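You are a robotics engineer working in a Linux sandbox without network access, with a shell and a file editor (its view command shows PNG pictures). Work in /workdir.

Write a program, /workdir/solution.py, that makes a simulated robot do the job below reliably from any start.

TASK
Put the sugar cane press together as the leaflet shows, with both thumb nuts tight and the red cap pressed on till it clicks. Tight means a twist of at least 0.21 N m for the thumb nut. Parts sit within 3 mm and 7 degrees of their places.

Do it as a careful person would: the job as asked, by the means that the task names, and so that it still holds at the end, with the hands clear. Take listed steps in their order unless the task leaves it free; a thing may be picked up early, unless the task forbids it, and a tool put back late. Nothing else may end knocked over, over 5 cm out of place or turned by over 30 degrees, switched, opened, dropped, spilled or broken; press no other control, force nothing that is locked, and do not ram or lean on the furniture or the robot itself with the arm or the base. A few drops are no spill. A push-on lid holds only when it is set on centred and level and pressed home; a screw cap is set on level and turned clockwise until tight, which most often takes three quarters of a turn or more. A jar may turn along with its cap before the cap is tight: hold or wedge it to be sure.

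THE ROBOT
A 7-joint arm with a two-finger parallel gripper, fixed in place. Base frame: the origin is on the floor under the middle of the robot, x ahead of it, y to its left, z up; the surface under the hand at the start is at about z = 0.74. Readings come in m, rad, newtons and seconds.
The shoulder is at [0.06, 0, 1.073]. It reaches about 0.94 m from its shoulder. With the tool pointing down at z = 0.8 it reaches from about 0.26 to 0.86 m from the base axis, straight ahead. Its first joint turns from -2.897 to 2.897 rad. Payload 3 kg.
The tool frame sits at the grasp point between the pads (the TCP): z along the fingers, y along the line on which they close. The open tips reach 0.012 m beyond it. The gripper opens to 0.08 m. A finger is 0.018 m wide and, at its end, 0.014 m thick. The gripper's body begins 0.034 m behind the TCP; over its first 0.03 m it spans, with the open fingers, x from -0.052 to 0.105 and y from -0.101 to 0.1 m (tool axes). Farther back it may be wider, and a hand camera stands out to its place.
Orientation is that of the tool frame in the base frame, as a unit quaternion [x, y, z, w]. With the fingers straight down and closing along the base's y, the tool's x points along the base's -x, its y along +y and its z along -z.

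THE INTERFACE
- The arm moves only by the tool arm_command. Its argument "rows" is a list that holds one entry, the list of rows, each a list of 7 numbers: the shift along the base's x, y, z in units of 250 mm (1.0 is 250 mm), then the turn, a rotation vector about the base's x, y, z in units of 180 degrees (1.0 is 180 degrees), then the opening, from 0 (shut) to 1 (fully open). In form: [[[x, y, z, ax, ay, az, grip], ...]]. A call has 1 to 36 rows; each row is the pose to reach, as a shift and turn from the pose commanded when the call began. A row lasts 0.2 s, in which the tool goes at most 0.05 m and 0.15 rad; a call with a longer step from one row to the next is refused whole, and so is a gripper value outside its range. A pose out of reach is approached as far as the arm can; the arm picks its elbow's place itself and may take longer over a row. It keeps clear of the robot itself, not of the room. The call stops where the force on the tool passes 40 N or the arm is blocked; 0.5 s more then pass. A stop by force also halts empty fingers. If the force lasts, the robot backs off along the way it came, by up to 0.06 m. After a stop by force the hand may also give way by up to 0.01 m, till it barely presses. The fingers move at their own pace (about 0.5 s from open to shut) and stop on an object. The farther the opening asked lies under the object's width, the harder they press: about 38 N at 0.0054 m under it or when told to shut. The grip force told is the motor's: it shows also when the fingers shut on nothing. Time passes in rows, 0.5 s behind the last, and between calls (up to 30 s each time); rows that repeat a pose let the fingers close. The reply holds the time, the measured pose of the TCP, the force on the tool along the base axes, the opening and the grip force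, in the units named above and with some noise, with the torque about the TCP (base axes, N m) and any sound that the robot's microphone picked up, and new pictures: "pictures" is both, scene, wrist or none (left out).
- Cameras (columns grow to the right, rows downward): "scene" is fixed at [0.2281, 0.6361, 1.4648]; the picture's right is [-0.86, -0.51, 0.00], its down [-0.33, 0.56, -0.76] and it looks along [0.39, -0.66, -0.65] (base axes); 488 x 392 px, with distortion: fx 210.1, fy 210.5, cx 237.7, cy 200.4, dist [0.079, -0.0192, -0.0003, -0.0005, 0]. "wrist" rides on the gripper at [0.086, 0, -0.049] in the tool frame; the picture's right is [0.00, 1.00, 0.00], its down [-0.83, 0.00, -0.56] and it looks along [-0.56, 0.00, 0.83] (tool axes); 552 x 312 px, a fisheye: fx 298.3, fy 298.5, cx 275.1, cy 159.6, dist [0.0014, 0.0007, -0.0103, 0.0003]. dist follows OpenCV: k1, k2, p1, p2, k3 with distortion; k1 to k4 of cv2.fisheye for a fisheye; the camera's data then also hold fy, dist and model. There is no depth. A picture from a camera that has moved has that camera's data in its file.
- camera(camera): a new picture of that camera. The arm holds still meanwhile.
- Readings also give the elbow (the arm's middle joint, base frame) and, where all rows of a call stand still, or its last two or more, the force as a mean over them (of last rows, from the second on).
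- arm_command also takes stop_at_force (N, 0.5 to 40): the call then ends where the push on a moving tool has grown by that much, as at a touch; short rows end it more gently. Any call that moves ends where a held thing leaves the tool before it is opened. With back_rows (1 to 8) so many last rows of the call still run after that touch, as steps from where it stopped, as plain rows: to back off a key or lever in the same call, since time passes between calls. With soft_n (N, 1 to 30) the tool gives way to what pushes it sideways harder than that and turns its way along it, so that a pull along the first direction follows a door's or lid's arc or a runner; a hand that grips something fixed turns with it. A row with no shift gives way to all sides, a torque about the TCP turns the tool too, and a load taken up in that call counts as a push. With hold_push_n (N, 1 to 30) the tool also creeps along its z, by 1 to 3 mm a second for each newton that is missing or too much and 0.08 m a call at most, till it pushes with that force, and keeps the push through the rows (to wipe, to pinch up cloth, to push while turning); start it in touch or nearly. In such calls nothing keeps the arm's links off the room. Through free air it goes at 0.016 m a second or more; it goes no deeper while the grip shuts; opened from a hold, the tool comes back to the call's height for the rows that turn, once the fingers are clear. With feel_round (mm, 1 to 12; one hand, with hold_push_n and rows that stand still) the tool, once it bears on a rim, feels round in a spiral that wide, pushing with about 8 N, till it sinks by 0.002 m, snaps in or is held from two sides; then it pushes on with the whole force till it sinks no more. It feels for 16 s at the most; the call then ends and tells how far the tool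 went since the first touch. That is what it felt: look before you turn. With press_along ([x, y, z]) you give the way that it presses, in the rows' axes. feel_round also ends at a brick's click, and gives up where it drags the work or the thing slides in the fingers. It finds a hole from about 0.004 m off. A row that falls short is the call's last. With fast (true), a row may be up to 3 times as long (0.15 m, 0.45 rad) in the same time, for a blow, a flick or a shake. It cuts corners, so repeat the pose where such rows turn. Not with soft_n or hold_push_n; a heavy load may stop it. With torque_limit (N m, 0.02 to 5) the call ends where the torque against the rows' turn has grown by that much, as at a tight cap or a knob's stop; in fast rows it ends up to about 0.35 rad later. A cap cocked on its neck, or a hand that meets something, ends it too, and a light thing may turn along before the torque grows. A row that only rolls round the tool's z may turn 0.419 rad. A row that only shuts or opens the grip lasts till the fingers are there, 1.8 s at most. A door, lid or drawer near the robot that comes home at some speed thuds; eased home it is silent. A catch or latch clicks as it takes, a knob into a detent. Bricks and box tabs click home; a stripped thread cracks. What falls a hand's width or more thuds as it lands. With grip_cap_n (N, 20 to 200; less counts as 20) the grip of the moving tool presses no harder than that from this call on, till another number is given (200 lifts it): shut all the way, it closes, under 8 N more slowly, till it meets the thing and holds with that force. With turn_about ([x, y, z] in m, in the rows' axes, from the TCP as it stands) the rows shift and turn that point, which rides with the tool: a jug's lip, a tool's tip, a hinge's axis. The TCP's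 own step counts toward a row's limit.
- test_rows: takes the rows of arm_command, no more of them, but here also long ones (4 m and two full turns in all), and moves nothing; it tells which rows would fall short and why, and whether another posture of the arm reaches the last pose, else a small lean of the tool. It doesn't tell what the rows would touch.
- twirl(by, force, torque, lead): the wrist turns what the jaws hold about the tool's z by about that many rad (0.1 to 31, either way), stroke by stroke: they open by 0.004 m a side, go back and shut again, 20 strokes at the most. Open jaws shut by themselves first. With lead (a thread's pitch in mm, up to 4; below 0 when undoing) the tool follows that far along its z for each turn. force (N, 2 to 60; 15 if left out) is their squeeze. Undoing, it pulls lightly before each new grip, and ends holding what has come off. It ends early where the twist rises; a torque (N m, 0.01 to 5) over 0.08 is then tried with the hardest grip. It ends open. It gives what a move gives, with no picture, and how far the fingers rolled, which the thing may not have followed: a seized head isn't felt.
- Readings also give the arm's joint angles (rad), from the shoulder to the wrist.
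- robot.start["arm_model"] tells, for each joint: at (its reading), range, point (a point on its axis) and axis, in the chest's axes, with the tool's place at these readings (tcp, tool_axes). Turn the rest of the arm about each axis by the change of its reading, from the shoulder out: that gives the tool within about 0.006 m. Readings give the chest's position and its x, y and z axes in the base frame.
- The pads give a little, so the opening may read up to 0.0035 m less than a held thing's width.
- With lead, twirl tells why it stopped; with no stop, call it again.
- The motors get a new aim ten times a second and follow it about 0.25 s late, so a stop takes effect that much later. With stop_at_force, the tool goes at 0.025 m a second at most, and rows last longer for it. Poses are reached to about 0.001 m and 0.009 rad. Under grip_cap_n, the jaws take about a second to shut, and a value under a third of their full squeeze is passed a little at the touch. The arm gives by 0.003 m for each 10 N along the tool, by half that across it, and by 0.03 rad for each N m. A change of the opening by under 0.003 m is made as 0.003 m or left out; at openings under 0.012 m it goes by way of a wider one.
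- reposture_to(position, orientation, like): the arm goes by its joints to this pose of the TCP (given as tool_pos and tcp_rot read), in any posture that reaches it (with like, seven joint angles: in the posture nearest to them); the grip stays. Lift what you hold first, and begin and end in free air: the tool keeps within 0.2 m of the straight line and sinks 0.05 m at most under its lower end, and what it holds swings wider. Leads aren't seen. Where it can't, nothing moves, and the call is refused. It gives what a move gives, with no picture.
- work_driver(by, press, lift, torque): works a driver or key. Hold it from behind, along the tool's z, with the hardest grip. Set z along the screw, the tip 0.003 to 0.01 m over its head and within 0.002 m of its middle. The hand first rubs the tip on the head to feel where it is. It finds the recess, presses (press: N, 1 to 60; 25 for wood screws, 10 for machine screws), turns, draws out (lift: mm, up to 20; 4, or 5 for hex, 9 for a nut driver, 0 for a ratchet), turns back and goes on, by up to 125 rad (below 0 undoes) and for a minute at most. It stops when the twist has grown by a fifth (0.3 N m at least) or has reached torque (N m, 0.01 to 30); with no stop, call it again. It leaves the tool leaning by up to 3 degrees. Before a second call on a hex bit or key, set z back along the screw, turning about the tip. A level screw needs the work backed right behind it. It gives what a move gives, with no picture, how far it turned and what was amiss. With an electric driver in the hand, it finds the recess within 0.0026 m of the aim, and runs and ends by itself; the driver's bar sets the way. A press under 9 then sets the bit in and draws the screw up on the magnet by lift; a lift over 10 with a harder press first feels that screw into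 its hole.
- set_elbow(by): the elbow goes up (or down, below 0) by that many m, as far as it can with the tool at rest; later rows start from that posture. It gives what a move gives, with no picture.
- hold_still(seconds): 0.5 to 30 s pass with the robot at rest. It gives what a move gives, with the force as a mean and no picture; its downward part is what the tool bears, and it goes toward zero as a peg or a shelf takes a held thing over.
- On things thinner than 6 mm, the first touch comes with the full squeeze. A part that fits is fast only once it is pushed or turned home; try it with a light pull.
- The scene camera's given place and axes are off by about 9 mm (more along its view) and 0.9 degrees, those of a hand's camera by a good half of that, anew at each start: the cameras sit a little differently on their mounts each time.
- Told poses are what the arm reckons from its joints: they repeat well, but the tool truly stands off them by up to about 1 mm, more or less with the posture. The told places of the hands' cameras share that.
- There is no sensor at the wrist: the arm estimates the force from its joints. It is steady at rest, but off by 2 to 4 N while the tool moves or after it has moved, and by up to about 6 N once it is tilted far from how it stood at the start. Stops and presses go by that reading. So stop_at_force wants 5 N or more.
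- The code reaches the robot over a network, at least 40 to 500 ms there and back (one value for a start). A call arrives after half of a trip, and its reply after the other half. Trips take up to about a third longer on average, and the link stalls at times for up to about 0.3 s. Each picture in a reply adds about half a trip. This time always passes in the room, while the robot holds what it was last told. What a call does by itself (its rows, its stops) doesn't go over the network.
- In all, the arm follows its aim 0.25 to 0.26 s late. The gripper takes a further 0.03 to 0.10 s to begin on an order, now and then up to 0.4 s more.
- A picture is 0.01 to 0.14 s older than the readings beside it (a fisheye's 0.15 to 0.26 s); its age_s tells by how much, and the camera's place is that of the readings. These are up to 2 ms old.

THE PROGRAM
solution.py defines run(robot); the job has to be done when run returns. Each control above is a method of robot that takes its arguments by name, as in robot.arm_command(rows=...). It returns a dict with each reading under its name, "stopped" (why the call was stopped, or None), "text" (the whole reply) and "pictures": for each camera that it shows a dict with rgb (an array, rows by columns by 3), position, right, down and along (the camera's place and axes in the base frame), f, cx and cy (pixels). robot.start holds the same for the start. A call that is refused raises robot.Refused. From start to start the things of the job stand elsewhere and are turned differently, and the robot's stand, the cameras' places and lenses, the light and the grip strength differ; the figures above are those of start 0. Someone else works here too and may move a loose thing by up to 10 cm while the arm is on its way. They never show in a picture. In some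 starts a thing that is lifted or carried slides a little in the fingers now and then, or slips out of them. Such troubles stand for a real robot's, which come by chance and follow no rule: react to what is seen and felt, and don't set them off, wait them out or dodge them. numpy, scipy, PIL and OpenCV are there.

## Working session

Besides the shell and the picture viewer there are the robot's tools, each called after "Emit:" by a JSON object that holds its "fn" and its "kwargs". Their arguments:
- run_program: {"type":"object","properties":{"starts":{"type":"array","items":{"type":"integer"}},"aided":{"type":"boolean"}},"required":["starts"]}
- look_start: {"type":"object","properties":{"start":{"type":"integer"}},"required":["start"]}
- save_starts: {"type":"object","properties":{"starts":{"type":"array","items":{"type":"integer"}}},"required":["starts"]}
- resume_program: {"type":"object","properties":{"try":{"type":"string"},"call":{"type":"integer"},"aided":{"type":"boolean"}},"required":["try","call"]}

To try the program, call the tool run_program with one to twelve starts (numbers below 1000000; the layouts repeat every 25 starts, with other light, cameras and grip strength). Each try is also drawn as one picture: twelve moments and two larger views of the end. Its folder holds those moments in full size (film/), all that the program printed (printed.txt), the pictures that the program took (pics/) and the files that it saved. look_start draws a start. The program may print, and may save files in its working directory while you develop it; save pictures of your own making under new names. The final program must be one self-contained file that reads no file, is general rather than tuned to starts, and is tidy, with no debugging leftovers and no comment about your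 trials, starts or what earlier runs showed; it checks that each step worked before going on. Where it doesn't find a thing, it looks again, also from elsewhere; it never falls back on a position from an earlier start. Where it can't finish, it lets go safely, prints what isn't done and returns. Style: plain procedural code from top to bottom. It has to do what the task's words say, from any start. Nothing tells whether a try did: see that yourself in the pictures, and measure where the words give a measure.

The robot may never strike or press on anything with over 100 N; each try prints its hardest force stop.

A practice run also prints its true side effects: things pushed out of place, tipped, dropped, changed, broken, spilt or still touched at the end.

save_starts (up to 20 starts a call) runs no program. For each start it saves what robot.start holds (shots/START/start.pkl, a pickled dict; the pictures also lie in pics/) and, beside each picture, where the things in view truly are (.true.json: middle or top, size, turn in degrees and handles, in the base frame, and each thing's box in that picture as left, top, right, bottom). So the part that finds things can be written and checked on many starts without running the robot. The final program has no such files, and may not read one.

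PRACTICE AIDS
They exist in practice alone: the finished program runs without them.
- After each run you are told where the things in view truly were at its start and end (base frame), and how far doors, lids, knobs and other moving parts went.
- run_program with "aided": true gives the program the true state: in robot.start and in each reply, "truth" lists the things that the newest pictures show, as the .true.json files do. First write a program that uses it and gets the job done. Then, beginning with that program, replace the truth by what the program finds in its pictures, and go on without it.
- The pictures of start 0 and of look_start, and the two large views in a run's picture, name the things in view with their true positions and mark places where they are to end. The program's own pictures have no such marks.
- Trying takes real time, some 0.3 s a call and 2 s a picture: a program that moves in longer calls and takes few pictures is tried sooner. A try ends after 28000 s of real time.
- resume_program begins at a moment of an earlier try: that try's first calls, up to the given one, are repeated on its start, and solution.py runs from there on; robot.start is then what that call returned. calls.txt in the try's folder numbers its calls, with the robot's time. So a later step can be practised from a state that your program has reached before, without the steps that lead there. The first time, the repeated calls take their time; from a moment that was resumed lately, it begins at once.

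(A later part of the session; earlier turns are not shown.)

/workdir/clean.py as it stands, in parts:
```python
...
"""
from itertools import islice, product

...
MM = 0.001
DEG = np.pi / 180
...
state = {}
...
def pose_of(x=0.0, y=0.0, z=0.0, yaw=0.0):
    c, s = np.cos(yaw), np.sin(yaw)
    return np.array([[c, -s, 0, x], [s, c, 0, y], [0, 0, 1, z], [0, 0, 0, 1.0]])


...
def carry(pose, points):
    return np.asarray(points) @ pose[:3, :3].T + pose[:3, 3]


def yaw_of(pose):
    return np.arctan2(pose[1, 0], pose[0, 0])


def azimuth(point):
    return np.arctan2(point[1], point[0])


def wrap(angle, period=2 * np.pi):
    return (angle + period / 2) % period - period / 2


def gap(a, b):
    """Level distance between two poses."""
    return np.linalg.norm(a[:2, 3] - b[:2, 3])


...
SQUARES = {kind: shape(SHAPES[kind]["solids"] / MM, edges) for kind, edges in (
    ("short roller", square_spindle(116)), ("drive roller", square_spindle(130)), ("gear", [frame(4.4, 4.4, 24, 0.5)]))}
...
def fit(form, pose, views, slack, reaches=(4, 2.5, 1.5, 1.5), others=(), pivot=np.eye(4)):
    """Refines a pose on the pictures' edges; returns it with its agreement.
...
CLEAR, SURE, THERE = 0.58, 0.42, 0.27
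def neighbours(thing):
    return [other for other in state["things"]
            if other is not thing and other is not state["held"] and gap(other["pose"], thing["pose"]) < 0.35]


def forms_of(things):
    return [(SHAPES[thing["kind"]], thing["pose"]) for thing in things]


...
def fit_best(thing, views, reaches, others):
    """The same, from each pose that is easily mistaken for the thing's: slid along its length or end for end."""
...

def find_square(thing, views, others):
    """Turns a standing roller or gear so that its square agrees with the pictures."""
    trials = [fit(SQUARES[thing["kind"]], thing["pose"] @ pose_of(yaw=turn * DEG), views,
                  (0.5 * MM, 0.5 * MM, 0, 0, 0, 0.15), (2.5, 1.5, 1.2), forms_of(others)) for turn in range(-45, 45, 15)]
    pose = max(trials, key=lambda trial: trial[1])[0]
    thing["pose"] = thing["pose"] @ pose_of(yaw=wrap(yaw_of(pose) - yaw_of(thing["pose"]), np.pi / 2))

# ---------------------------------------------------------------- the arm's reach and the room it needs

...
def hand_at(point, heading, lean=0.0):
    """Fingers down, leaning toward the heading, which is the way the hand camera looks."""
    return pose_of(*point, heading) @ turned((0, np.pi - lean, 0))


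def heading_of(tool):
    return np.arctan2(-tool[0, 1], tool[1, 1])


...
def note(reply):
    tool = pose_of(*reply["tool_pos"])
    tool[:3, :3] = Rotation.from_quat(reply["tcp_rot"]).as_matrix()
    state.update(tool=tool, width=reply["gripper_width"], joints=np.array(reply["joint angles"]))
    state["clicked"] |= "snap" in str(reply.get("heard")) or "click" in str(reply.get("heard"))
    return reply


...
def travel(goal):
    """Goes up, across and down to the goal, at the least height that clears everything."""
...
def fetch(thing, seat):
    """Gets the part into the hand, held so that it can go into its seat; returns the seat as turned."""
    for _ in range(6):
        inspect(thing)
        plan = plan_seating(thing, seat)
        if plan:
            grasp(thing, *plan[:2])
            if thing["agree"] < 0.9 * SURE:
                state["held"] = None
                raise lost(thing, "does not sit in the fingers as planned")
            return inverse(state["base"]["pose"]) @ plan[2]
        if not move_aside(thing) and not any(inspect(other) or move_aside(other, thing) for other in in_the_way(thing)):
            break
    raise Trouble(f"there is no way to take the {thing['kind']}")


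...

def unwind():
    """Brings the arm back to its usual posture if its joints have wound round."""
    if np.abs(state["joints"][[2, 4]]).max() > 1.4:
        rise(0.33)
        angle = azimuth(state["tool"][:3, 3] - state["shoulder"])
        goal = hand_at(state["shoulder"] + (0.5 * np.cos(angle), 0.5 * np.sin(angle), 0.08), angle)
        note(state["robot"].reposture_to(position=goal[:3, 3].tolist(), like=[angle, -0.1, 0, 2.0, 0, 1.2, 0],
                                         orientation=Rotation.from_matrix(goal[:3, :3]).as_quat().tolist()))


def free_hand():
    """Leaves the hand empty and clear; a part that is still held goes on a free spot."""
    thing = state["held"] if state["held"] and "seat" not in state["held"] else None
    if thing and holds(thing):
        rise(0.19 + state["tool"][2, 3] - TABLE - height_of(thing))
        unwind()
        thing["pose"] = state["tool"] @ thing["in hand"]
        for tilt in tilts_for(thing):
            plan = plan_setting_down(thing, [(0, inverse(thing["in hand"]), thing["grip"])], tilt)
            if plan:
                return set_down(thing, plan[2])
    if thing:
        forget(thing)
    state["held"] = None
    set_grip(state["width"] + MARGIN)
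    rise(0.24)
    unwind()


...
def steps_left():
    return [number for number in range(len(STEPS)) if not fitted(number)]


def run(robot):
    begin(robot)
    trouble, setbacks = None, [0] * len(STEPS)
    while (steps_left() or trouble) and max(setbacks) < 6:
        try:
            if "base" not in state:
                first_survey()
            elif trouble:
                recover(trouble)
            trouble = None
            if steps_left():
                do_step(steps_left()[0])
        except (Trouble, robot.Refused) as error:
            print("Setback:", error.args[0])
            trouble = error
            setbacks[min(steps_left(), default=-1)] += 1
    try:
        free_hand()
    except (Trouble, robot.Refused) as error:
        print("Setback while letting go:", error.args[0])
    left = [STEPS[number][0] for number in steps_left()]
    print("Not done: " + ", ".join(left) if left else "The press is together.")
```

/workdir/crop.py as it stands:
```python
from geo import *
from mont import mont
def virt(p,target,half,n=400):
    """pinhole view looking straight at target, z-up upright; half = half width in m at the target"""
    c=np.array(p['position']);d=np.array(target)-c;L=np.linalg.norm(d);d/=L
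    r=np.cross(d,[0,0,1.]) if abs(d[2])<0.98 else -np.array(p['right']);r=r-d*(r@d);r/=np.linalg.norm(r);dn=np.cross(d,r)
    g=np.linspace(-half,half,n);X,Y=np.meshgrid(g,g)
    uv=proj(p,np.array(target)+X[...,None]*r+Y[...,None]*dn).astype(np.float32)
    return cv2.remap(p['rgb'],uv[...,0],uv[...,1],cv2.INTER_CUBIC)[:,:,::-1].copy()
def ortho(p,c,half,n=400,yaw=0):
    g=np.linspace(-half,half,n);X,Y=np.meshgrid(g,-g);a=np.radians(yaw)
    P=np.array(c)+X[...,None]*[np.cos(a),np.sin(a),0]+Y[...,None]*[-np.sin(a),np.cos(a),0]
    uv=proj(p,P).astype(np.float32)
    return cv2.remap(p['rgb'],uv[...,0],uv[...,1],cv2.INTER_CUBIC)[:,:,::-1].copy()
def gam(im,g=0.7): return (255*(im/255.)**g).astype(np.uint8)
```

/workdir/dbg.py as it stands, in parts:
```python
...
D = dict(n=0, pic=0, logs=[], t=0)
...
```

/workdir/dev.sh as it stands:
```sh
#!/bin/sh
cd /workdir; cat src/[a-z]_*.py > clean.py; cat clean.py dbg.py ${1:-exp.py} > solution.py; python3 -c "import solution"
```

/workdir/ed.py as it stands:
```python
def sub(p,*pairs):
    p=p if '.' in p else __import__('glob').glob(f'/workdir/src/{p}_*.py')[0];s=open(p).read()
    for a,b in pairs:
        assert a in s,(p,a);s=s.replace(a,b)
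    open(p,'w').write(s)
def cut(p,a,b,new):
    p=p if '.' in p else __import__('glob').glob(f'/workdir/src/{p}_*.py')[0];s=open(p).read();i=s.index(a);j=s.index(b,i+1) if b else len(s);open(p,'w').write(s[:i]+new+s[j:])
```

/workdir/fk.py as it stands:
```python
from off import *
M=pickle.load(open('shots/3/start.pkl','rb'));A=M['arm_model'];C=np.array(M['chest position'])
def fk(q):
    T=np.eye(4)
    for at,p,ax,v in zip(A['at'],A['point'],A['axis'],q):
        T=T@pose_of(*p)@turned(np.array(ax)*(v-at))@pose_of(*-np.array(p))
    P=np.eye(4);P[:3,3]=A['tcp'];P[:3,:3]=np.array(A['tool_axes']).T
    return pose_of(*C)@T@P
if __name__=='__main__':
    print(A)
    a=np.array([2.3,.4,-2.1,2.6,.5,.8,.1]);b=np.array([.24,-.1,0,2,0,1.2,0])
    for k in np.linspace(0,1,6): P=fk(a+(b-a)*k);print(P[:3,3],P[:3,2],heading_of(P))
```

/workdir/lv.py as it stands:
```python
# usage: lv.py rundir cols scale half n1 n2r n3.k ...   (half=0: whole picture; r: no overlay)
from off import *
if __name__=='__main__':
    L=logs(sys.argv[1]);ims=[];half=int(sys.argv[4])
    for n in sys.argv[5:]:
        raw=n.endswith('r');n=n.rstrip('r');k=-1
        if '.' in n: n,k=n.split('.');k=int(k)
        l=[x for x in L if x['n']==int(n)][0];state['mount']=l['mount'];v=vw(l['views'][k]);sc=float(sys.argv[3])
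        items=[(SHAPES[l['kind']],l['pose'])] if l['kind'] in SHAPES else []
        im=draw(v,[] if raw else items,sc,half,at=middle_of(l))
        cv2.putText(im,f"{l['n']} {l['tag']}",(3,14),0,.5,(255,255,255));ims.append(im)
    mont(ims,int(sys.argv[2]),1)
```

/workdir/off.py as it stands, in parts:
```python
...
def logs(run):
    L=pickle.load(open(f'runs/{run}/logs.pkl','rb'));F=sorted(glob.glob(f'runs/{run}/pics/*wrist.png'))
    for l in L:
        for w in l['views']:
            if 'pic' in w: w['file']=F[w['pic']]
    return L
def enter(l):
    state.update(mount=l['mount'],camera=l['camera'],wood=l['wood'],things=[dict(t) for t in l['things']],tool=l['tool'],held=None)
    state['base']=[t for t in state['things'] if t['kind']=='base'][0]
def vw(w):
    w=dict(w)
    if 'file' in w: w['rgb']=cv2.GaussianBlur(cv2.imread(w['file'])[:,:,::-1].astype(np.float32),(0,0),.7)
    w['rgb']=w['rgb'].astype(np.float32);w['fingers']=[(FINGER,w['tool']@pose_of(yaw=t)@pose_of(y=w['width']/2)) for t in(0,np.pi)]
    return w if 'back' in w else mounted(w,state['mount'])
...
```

```bash
cd /workdir; python3 - <<'E'
from ed import *
cut('h','def unwind():','def free_hand():','''def unwind():
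    """Brings the arm back to its usual posture, in stages, if its joints have wound round."""
    if np.abs(state["joints"][[2, 4]]).max() < 1.3:
        return
    angle = azimuth(state["tool"][:3, 3] - state["shoulder"])
    goal = hand_at(state["shoulder"] + (0.5 * np.cos(angle), 0.5 * np.sin(angle), 0.04), angle)
    travel(goal)
    usual, wound = np.array([angle, 0, 0, 2.0, 0, 1.15, 0]), state["joints"]
    for share in (0.25, 0.5, 0.75, 1):
        with suppress(state["robot"].Refused):
            note(state["robot"].reposture_to(position=goal[:3, 3].tolist(), like=(wound + share * (usual - wound)).tolist(),
                                             orientation=Rotation.from_matrix(goal[:3, :3]).as_quat().tolist()))


''')
sub('a',('from itertools import','from contextlib import suppress\nfrom itertools import'))
sub('h',('''            if steps_left():
                do_step''','''            if steps_left():
                unwind()
                do_step'''))
E
cat > exp6.py <<'E'
def experiment(robot):
    M = dict(range=[[0, 0]] * 6 + [[-3.64774, 2.07694]])
    state.update({"robot": robot, "grip": 0, "held": None, "things": [], "mount": np.zeros(6), "clicked": False, "shoulder": np.array([.06, 0, 1.073]), "mid roll": -.785})
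    note(robot.start); print(np.round(state["joints"], 2).tolist(), state["tool"][:3, 3].tolist())
    f = robot.reposture_to
    def g(**k):
        try: r = f(**k)
        except robot.Refused as e: print("refused", e); raise
        print(np.round(k["like"], 2).tolist(), np.round(r["joint angles"], 2).tolist(), r["t"], r["stopped"]); return r
    robot.reposture_to = g
    unwind()
E
./dev.sh exp6.py; python3 - <<'E'
from fk import *
for q in ([0,0,0,2,0,1.15,0],[0,-.05,0,2.1,0,1.1,0]): P=fk(np.array(q));print(P[:3,3],P[:3,2],heading_of(P))
E
```

```text
[ 0.61 -0.    1.1 ] [-0.01  0.   -1.  ] -9.515854473538592e-05
[ 0.59 -0.    1.08] [-0.01  0.   -1.  ] -9.578857303307444e-05
```

Emit:
{"fn": "resume_program", "kwargs": {"try": "028_start14", "call": 262, "aided": true}}

```text
start 14: the program ran to its end; ended at 518 s after 5 calls; force stops 0; side effects: cp gear0 is still touched; picture: runs/029_start14/film.png
truly, at the start (base frame, m): cane press base middle [0.617, 0.041, 0.807], turned -86.0 degrees; brass bush middle [0.843, 0.403, 0.75], turned -25.0 degrees; short roller middle [0.782, 0.073, 0.798], turned -175.0 degrees; spacer sleeve middle [0.561, 0.319, 0.776], turned -100.0 degrees; gear wheel middle [0.468, 0.102, 0.752], turned -113.0 degrees; brass bush middle [0.648, 0.425, 0.75], turned -142.0 degrees; drive roller middle [0.571, 0.43, 0.811], turned -52.0 degrees; spacer sleeve middle [0.716, 0.529, 0.776], turned -167.0 degrees; gear wheel middle [0.774, -0.173, 0.752], turned -102.0 degrees; top plate middle [0.611, -0.283, 0.746], turned -11.0 degrees; crank middle [0.857, -0.296, 0.771], turned 17.0 degrees; thumb nut middle [0.469, -0.295, 0.747], turned 53.0 degrees; thumb nut middle [0.736, -0.081, 0.747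], turned -159.0 degrees; spindle cap middle [0.767, -0.245, 0.748], turned -67.0 degrees; roller holder middle [0.75, 0.295, 0.753], turned -90.0 degrees
truly, at the end (base frame, m): cane press base middle [0.617, 0.041, 0.807], turned -86.0 degrees; brass bush middle [0.843, 0.403, 0.75], turned -25.0 degrees; short roller middle [0.782, 0.073, 0.798], turned -175.0 degrees; spacer sleeve middle [0.561, 0.319, 0.776], turned -100.0 degrees; gear wheel middle [0.544, 0.121, 1.099], turned -86.0 degrees; brass bush middle [0.648, 0.425, 0.75], turned -142.0 degrees; drive roller middle [0.571, 0.43, 0.811], turned -52.0 degrees; spacer sleeve middle [0.716, 0.529, 0.776], turned -167.0 degrees; gear wheel middle [0.774, -0.173, 0.752], turned -102.0 degrees; top plate middle [0.634, -0.417, 0.746], turned 0.0 degrees; thumb nut middle [0.472, -0.237, 0.747], turned 83.0 degrees; thumb nut middle [0.736, -0.081, 0.747], turned -159.0 degrees; spindle cap middle [0.652, -0.177, 0.748], turned -71.0 degrees; roller holder middle [0.75, 0.295, 0.753], turned -90.0 degrees
  * joints [ 2.4  0.6 -2.3  2.5  0.5  1.2  0.1]
[2.44, 0.62, -2.28, 2.46, 0.5, 1.16, 0.06] [0.4656, 0.1011, 1.0693]
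[1.82, 0.24, -1.64, 2.11, 0.2, 1.18, -0.16] [2.26, 0.35, -2.12, 2.15, 0.32, 1.2, -0.25] 517.7 None
refused it found no way there; nothing moved
refused it found no way there; nothing moved
refused it found no way there; nothing moved
END 518 cpu 1
real 478
```

```bash
cd /workdir; cat > exp6.py <<'E'
def experiment(robot):
    state.update({"robot": robot, "grip": 0, "held": None, "things": [], "mount": np.zeros(6), "clicked": False, "shoulder": np.array([.06, 0, 1.073]), "mid roll": -.785})
    note(robot.start)
    def show(tag): print(tag, np.round(state["joints"], 2).tolist(), np.round(state["tool"][:3, 3], 3).tolist(), D["reply"]["elbow"], D["t"])
    def rep(goal, like):
        try: note(robot.reposture_to(position=goal[:3, 3].tolist(), like=like, orientation=Rotation.from_matrix(goal[:3, :3]).as_quat().tolist())); show("rep"); return True
        except robot.Refused as e: print("refused")
    angle = azimuth(state["tool"][:3, 3] - state["shoulder"])
    at = lambda r, z: hand_at(state["shoulder"] + (r * np.cos(angle), r * np.sin(angle), z), angle)
    usual = [angle, 0, 0, 2.0, 0, 1.15, 0]
    travel(at(.52, .04)); show("there")
    note(robot.set_elbow(by=0.2)); show("elbow"); print(D["reply"]["text"][:300])
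    if rep(at(.52, .04), usual): return
    travel(at(.5, .15)); show("high")
    if rep(at(.55, -.05), usual): return
    travel(at(.7, 0)); show("far")
    note(robot.set_elbow(by=0.2)); show("elbow")
    rep(at(.55, -.05), usual)
E
./dev.sh exp6.py
```

```text
(no output)
```

Emit:
{"fn": "resume_program", "kwargs": {"try": "028_start14", "call": 262, "aided": true}}

```text
start 14: the program ran to its end; ended at 523 s after 8 calls; force stops 0; side effects: cp gear0 is still touched; picture: runs/030_start14/film.png
truly, at the start (base frame, m): cane press base middle [0.617, 0.041, 0.807], turned -86.0 degrees; brass bush middle [0.843, 0.403, 0.75], turned -25.0 degrees; short roller middle [0.782, 0.073, 0.798], turned -175.0 degrees; spacer sleeve middle [0.561, 0.319, 0.776], turned -100.0 degrees; gear wheel middle [0.468, 0.102, 0.752], turned -113.0 degrees; brass bush middle [0.648, 0.425, 0.75], turned -142.0 degrees; drive roller middle [0.571, 0.43, 0.811], turned -52.0 degrees; spacer sleeve middle [0.716, 0.529, 0.776], turned -167.0 degrees; gear wheel middle [0.774, -0.173, 0.752], turned -102.0 degrees; top plate middle [0.611, -0.283, 0.746], turned -11.0 degrees; crank middle [0.857, -0.296, 0.771], turned 17.0 degrees; thumb nut middle [0.469, -0.295, 0.747], turned 53.0 degrees; thumb nut middle [0.736, -0.081, 0.747], turned -159.0 degrees; spindle cap middle [0.767, -0.245, 0.748], turned -67.0 degrees; roller holder middle [0.75, 0.295, 0.753], turned -90.0 degrees
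truly, at the end (base frame, m): cane press base middle [0.617, 0.041, 0.807], turned -86.0 degrees; brass bush middle [0.843, 0.403, 0.75], turned -25.0 degrees; short roller middle [0.782, 0.073, 0.798], turned -175.0 degrees; spacer sleeve middle [0.561, 0.319, 0.776], turned -100.0 degrees; gear wheel middle [0.738, 0.169, 1.059], turned -86.0 degrees; brass bush middle [0.648, 0.425, 0.75], turned -142.0 degrees; drive roller middle [0.571, 0.43, 0.811], turned -52.0 degrees; spacer sleeve middle [0.716, 0.529, 0.776], turned -167.0 degrees; gear wheel middle [0.774, -0.173, 0.752], turned -102.0 degrees; top plate middle [0.634, -0.417, 0.746], turned 0.0 degrees; thumb nut middle [0.472, -0.237, 0.747], turned 83.0 degrees; thumb nut middle [0.736, -0.081, 0.747], turned -159.0 degrees; spindle cap middle [0.652, -0.177, 0.748], turned -71.0 degrees; cane press leaflet middle [0.939, 0.056, 0.873], turned -88.0 degrees; roller holder middle [0.75, 0.295, 0.753], turned -90.0 degrees
2.5  0.5  1.2  0.1]
there [2.28, 0.22, -2.1, 2.08, 0.21, 1.19, -0.16] [0.565, 0.126, 1.114] [0.095, 0.0692, 1.3899] 516.8
  * 518 out of reach, approached as far as the arm can row 1
elbow [2.28, 0.23, -2.11, 2.08, 0.21, 1.19, -0.16] [0.564, 0.126, 1.114] [0.094, 0.069, 1.39] 517.8
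t: 517.8
tool_pos: [0.5643, 0.1256, 1.1136]
tcp_rot: [-0.12, 0.993, -0.001, -0.002]
contact_force: [-0.7, -1.1, -2.5]
torque: [0.18, -0.21, -0.06]
gripper_width: 0.0233
grasp_force: 34.7
joint angles: [2.281, 0.229, -2.107, 2.082, 0.208, 1.189, -0.155]
elbow: [0.094, 0.069, 1.39]
out of reach, appro
refused
high [2.34, 0.34, -2.25, 1.89, 0.26, 1.47, -0.22] [0.546, 0.121, 1.222] [0.0681, 0.0841, 1.3879] 519.3
refused
far [2.72, -0.69, -2.18, 1.36, -0.56, 1.38, 0.29] [0.739, 0.17, 1.074] [0.3051, -0.0361, 1.2862] 521.7
  * 523 out of reach, approached as far as the arm can row 1
elbow [2.78, -0.64, -2.29, 1.37, -0.48, 1.35, 0.25] [0.739, 0.17, 1.073] [0.299, -0.025, 1.294] 522.8
refused
END 523 cpu 0
real 22
```

```bash
cd /workdir; cat > exp6.py <<'E'
def experiment(robot):
    state.update({"robot": robot, "grip": 0, "held": None, "things": [], "mount": np.zeros(6), "clicked": False, "shoulder": np.array([.06, 0, 1.073]), "mid roll": -.785})
    note(robot.start)
    def show(tag): print(tag, np.round(state["joints"], 2).tolist(), np.round(state["tool"][:3, 3], 3).tolist(), D["t"])
    def rep(tag, goal, like=None):
        try: note(robot.reposture_to(position=goal[:3, 3].tolist(), orientation=Rotation.from_matrix(goal[:3, :3]).as_quat().tolist(), **({"like": like} if like else {}))); show(tag); return abs(state["joints"][2]) < 1
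        except robot.Refused as e: print(tag, "refused")
    angle = azimuth(state["tool"][:3, 3] - state["shoulder"])
    at = lambda r, z, a=angle: hand_at(state["shoulder"] + (r * np.cos(a), r * np.sin(a), z), a)
    D["qt"] = 1e9
    for r, z, a, like in ((.4, .03, angle, [angle, -.43, 0, 2.4, 0, 1.15, 0]), (.7, 0, angle, [angle, .55, 0, 1.4, 0, 1.15, 0]), (.55, -.15, angle, [angle, .1, 0, 2.2, 0, .8, 0]),
                          (.4, .03, 1., [1., -.43, 0, 2.4, 0, 1.15, 0]), (.4, .03, -.6, [-.6, -.43, 0, 2.4, 0, 1.15, 0]), (.55, .03, angle, None), (.55, .03, angle, [1.2, 0, -1, 2.0, 0, 1.15, 0])):
        if rep(f"{r} {z} {a:.1f}", at(r, z, a), like): return
    for r, z, a in ((.35, .1, angle), (.35, .1, -1), (.6, .05, -1), (.6, .05, 0), (.6, .05, 1), (.35, .1, 1), (.5, .05, 0)): travel(at(r, z, a)); show("go")
E
./dev.sh exp6.py
```

```text
(no output)
```

Emit:
{"fn": "resume_program", "kwargs": {"try": "028_start14", "call": 262, "aided": true}}

```text
start 14: the program ran to its end; ended at 520 s after 2 calls; force stops 0; side effects: cp gear0 is still touched; picture: runs/031_start14/film.png
truly, at the start (base frame, m): cane press base middle [0.617, 0.041, 0.807], turned -86.0 degrees; brass bush middle [0.843, 0.403, 0.75], turned -25.0 degrees; short roller middle [0.782, 0.073, 0.798], turned -175.0 degrees; spacer sleeve middle [0.561, 0.319, 0.776], turned -100.0 degrees; gear wheel middle [0.468, 0.102, 0.752], turned -113.0 degrees; brass bush middle [0.648, 0.425, 0.75], turned -142.0 degrees; drive roller middle [0.571, 0.43, 0.811], turned -52.0 degrees; spacer sleeve middle [0.716, 0.529, 0.776], turned -167.0 degrees; gear wheel middle [0.774, -0.173, 0.752], turned -102.0 degrees; top plate middle [0.611, -0.283, 0.746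], turned -11.0 degrees; crank middle [0.857, -0.296, 0.771], turned 17.0 degrees; thumb nut middle [0.469, -0.295, 0.747], turned 53.0 degrees; thumb nut middle [0.736, -0.081, 0.747], turned -159.0 degrees; spindle cap middle [0.767, -0.245, 0.748], turned -67.0 degrees; roller holder middle [0.75, 0.295, 0.753], turned -90.0 degrees
truly, at the end (base frame, m): cane press base middle [0.617, 0.041, 0.807], turned -86.0 degrees; brass bush middle [0.843, 0.403, 0.75], turned -25.0 degrees; short roller middle [0.782, 0.073, 0.798], turned -175.0 degrees; spacer sleeve middle [0.561, 0.319, 0.776], turned -100.0 degrees; gear wheel middle [0.738, 0.169, 1.059], turned -86.0 degrees; brass bush middle [0.648, 0.425, 0.75], turned -142.0 degrees; drive roller middle [0.571, 0.43, 0.811], turned -52.0 degrees; spacer sleeve middle [0.716, 0.529, 0.776], turned -167.0 degrees; gear wheel middle [0.774, -0.173, 0.752], turned -102.0 degrees; top plate middle [0.634, -0.417, 0.746], turned 0.0 degrees; thumb nut middle [0.472, -0.237, 0.747], turned 83.0 degrees; thumb nut middle [0.736, -0.081, 0.747], turned -159.0 degrees; spindle cap middle [0.652, -0.177, 0.748], turned -71.0 degrees; cane press leaflet middle [0.939, 0.056, 0.873], turned -88.0 degrees; roller holder middle [0.75, 0.295, 0.753], turned -90.0 degrees
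  * joints [ 2.4  0.6 -2.3  2.5  0.5  1.2  0.1]
0.4 0.03 0.2 refused
0.7 0 0.2 [0.25, 0.48, -0.0, 1.38, 0.0, 1.27, 0.0] [0.739, 0.169, 1.072] 519.9
END 520 cpu 0
real 9
```

```bash
cd /workdir; python3 - <<'E'
from ed import *
cut('h','def unwind():','def free_hand():','''def unwind():
    """Brings the arm back to its usual posture, stretched out, if its joints have wound round."""
    angle = azimuth(state["tool"][:3, 3] - state["shoulder"])
    *starts, goal = [hand_at(carry(pose_of(*state["shoulder"], angle), (reach, 0, 0.01)), angle) for reach in (0.42, 0.55, 0.7)]
    for start in starts:
        if np.abs(state["joints"][[2, 4]]).max() > 1.5:
            travel(start)
            with suppress(state["robot"].Refused):
                note(state["robot"].reposture_to(position=goal[:3, 3].tolist(), like=[angle, 0.5, 0, 1.4, 0, 1.3, 0],
                                                 orientation=Rotation.from_matrix(goal[:3, :3]).as_quat().tolist()))


''')
E
cat > exp6.py <<'E'
def experiment(robot):
    state.update({"robot": robot, "grip": 0, "held": None, "things": [], "mount": np.zeros(6), "clicked": False, "shoulder": np.array([.06, 0, 1.073]), "mid roll": -.785})
    note(robot.start); unwind(); print(np.round(state["joints"], 2).tolist(), np.round(state["tool"][:3, 3], 3).tolist(), D["t"])
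E
./dev.sh exp6.py; grep -h -B3 -A6 "cap does not sit" runs/028_start17/printed.txt | cut -c1-150; python3 lv.py 028_start16 3 3 200 40 41 42
```

```text
22 251 located cap 0.65/0.56 d [-0.5  0.4] 0
23 259 gripped cap w 21.1 lean -0 0.37 F 23 at [-0.2 -0.  12.9]
  forget cap [ 674.6 -160.6    8. ] up 1.00 yaw 0 w 21.1
Setback: the cap does not sit in the fingers as planned
24 278 stock base cpu 0 missing [] cap 0.76 [ 675.  -159.8    8. ] up 1.00 yaw 0
25 284 located cap 0.67/0.68 d [-0.1 -0.4] 0
26 287 located cap 0.59/0.56 d [0.2 0.1] 0
27 294 gripped cap w 21.1 lean 0 0.59 F 23 at [ 0.1  0.4 13.9]
DROP cap [ 675.1 -160.1    8. ] up 1.00 yaw 0
Setback: dropped
```

Emit:
{"fn": "resume_program", "kwargs": {"try": "028_start14", "call": 262, "aided": true}}

```text
start 14: the program ran to its end; ended at 521 s after 2 calls; force stops 0; side effects: cp gear0 is still touched; picture: runs/032_start14/film.png
truly, at the start (base frame, m): cane press base middle [0.617, 0.041, 0.807], turned -86.0 degrees; brass bush middle [0.843, 0.403, 0.75], turned -25.0 degrees; short roller middle [0.782, 0.073, 0.798], turned -175.0 degrees; spacer sleeve middle [0.561, 0.319, 0.776], turned -100.0 degrees; gear wheel middle [0.468, 0.102, 0.752], turned -113.0 degrees; brass bush middle [0.648, 0.425, 0.75], turned -142.0 degrees; drive roller middle [0.571, 0.43, 0.811], turned -52.0 degrees; spacer sleeve middle [0.716, 0.529, 0.776], turned -167.0 degrees; gear wheel middle [0.774, -0.173, 0.752], turned -102.0 degrees; top plate middle [0.611, -0.283, 0.746], turned -11.0 degrees; crank middle [0.857, -0.296, 0.771], turned 17.0 degrees; thumb nut middle [0.469, -0.295, 0.747], turned 53.0 degrees; thumb nut middle [0.736, -0.081, 0.747], turned -159.0 degrees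; spindle cap middle [0.767, -0.245, 0.748], turned -67.0 degrees; roller holder middle [0.75, 0.295, 0.753], turned -90.0 degrees
truly, at the end (base frame, m): cane press base middle [0.617, 0.041, 0.807], turned -86.0 degrees; brass bush middle [0.843, 0.403, 0.75], turned -25.0 degrees; short roller middle [0.782, 0.073, 0.798], turned -175.0 degrees; spacer sleeve middle [0.561, 0.319, 0.776], turned -100.0 degrees; gear wheel middle [0.739, 0.169, 1.07], turned -86.0 degrees; brass bush middle [0.648, 0.425, 0.75], turned -142.0 degrees; drive roller middle [0.571, 0.43, 0.811], turned -52.0 degrees; spacer sleeve middle [0.716, 0.529, 0.776], turned -167.0 degrees; gear wheel middle [0.774, -0.173, 0.752], turned -102.0 degrees; top plate middle [0.634, -0.417, 0.746], turned 0.0 degrees; thumb nut middle [0.472, -0.237, 0.747], turned 83.0 degrees; thumb nut middle [0.736, -0.081, 0.747], turned -159.0 degrees; spindle cap middle [0.652, -0.177, 0.748], turned -71.0 degrees; cane press leaflet middle [0.939, 0.056, 0.873], turned -88.0 degrees; roller holder middle [0.75, 0.295, 0.753], turned -90.0 degrees
  * joints [ 2.4  0.6 -2.3  2.5  0.5  1.2  0.1]
[0.24, 0.48, 0.0, 1.36, 0.0, 1.3, 0.0] [0.74, 0.169, 1.083] 521.2
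END 521 cpu 1
real 8
```

View /workdir/pics/m.png

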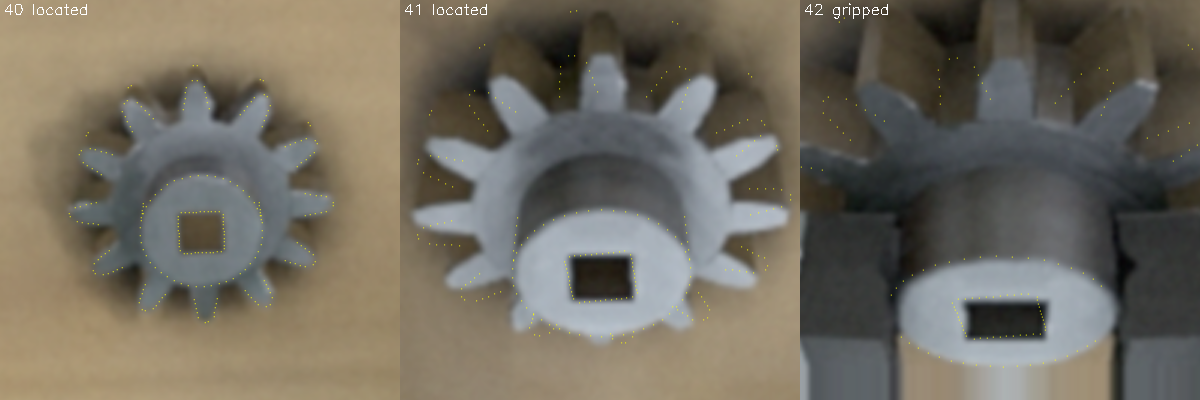

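```bash
cd /workdir; python3 - <<'E'
from ed import *
cut('d','def find_square(',None,'''def find_square(thing, views, others):
    """Turns a standing roller, or a gear by whole teeth, so that its square agrees with the pictures."""
    step, slack = (30, 0) if thing["kind"] == "gear" else (15, 0.15)
    trials = [fit(SQUARES[thing["kind"]], thing["pose"] @ pose_of(yaw=turn * DEG), views,
                  (0.5 * MM, 0.5 * MM, 0, 0, 0, slack), (2.5, 1.5, 1.2), forms_of(others)) for turn in range(-30, 60, step)]
    pose = max(trials, key=lambda trial: trial[1])[0]
    thing["pose"] = thing["pose"] @ pose_of(yaw=wrap(yaw_of(pose) - yaw_of(thing["pose"]), np.pi / 2))
''')
E
./dev.sh; cat > t19.py <<'E'
from off import *
import glob,os
for run in sorted(os.listdir('runs')):
    if run<'024' or not os.path.exists(f'runs/{run}/logs.pkl'): continue
    L=logs(run)
    for l in L:
        if l['tag']=='located' and l['kind']=='gear' and float(l['txt'].split()[0].split('/')[-1])>.3:
            enter(l);V=[vw(w) for w in l['views']]
            t=min((t for t in state['things'] if t['kind']==l['kind']),key=lambda t:gap(t['pose'],l['pose']));t['pose']=l['pose']@pose_of(yaw=-.1 if run=='028_start16' and l['n']==41 else 0);o=neighbours(t)
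            t=fit_best(t,V,(6,4,2.5,1.5),o)
            R=[fit(SQUARES['gear'],t['pose']@pose_of(yaw=k*DEG),V,(.5*MM,.5*MM,0,0,0,0),(2.5,1.5,1.2),forms_of(o))[1] for k in(0,30,-30)]
            print(run[4:],l['n'],len(V),np.round(R,2),'!!' if R[0]<1.3*max(R[1:]) else '',end='; ')
E
python3 t19.py; python3 lv.py 028_start17 4 2.5 190 22 23 23r 27
```

```text
start24 86 1 [0.86 0.29 0.39] ; start24 87 2 [0.92 0.22 0.31] ; start24 92 1 [0.87 0.27 0.34] ; start24 93 2 [0.92 0.25 0.31] ; start50 102 1 [0.87 0.27 0.27] ; start50 103 2 [0.93 0.22 0.33] ; start50 111 1 [0.87 0.29 0.34] ; start50 112 2 [0.77 0.25 0.32] ; start53 77 1 [0.87 0.29 0.27] ; start53 78 2 [0.93 0.27 0.24] ; start53 86 1 [0.87 0.34 0.31] ; start53 87 2 [0.82 0.28 0.25] ; start64 95 1 [0.87 0.32 0.22] ; start64 96 2 [0.93 0.27 0.2 ] ; start64 104 1 [0.79 0.34 0.33] ; start64 105 2 [0.81 0.3  0.29] ; start74 84 1 [0.87 0.26 0.28] ; start74 85 2 [0.92 0.32 0.3 ] ; start74 97 1 [0.87 0.22 0.23] ; start74 102 1 [0.87 0.23 0.24] ; start74 103 2 [0.93 0.28 0.27] ; start12 2 1 [0.87 0.23 0.27] ; start12 3 2 [0.93 0.28 0.29] ; start12 7 1 [0.87 0.23 0.25] ; start12 11 1 [0.87 0.28 0.27] ; start12 12 2 [0.9  0.31 0.28] ; start14 49 1 [0.87 0.33 0.27] ; start14 50 2 [0.7  0.32 0.31] ; start14 54 1 [0.87 0.29 0.27] ; start14 55 2 [0.9  0.27 0.28] ; start16 40 1 [0.87 0.3  0.29] ; start16 41 2 [0.48 0.31 0.29] ; start16 45 1 [0.77 0.33 0.27] ; start16 46 2 [0.55 0.31 0.28] ; start17 2 1 [0.87 0.29 0.27] ; start17 3 2 [0.92 0.23 0.25] ; start17 6 1 [0.87 0.25 0.24] ; start17 7 2 [0.93 0.27 0.23] ; 
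```

View /workdir/pics/m.png

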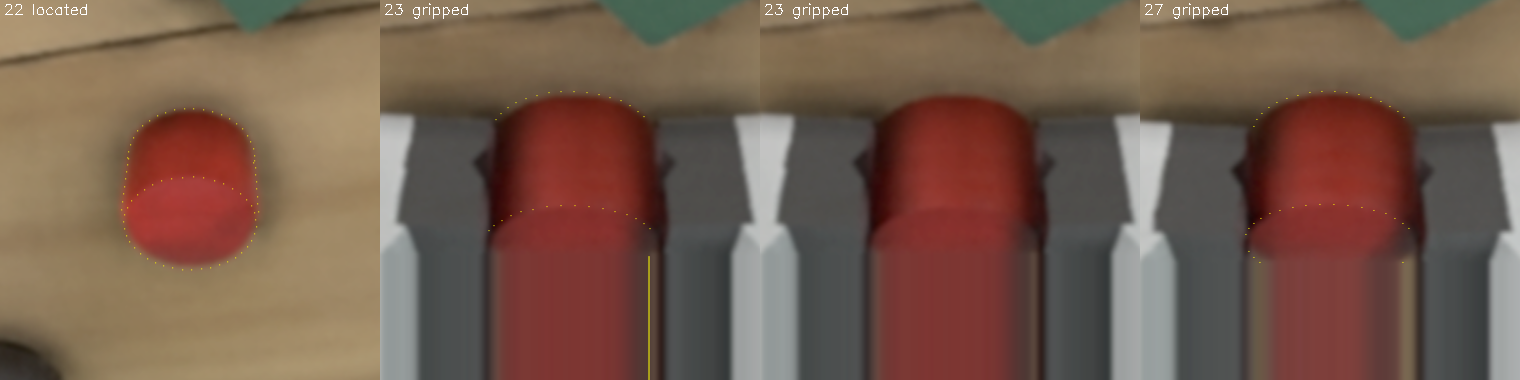

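```bash
cd /workdir; python3 - <<'E'
from ed import *
sub('g',('if thing["agree"] < 0.9 * SURE:','if thing["agree"] < 0.8 * SURE:'))
E
./dev.sh; rm -rf src_033; cp -r src src_033
```

```text
(no output)
```

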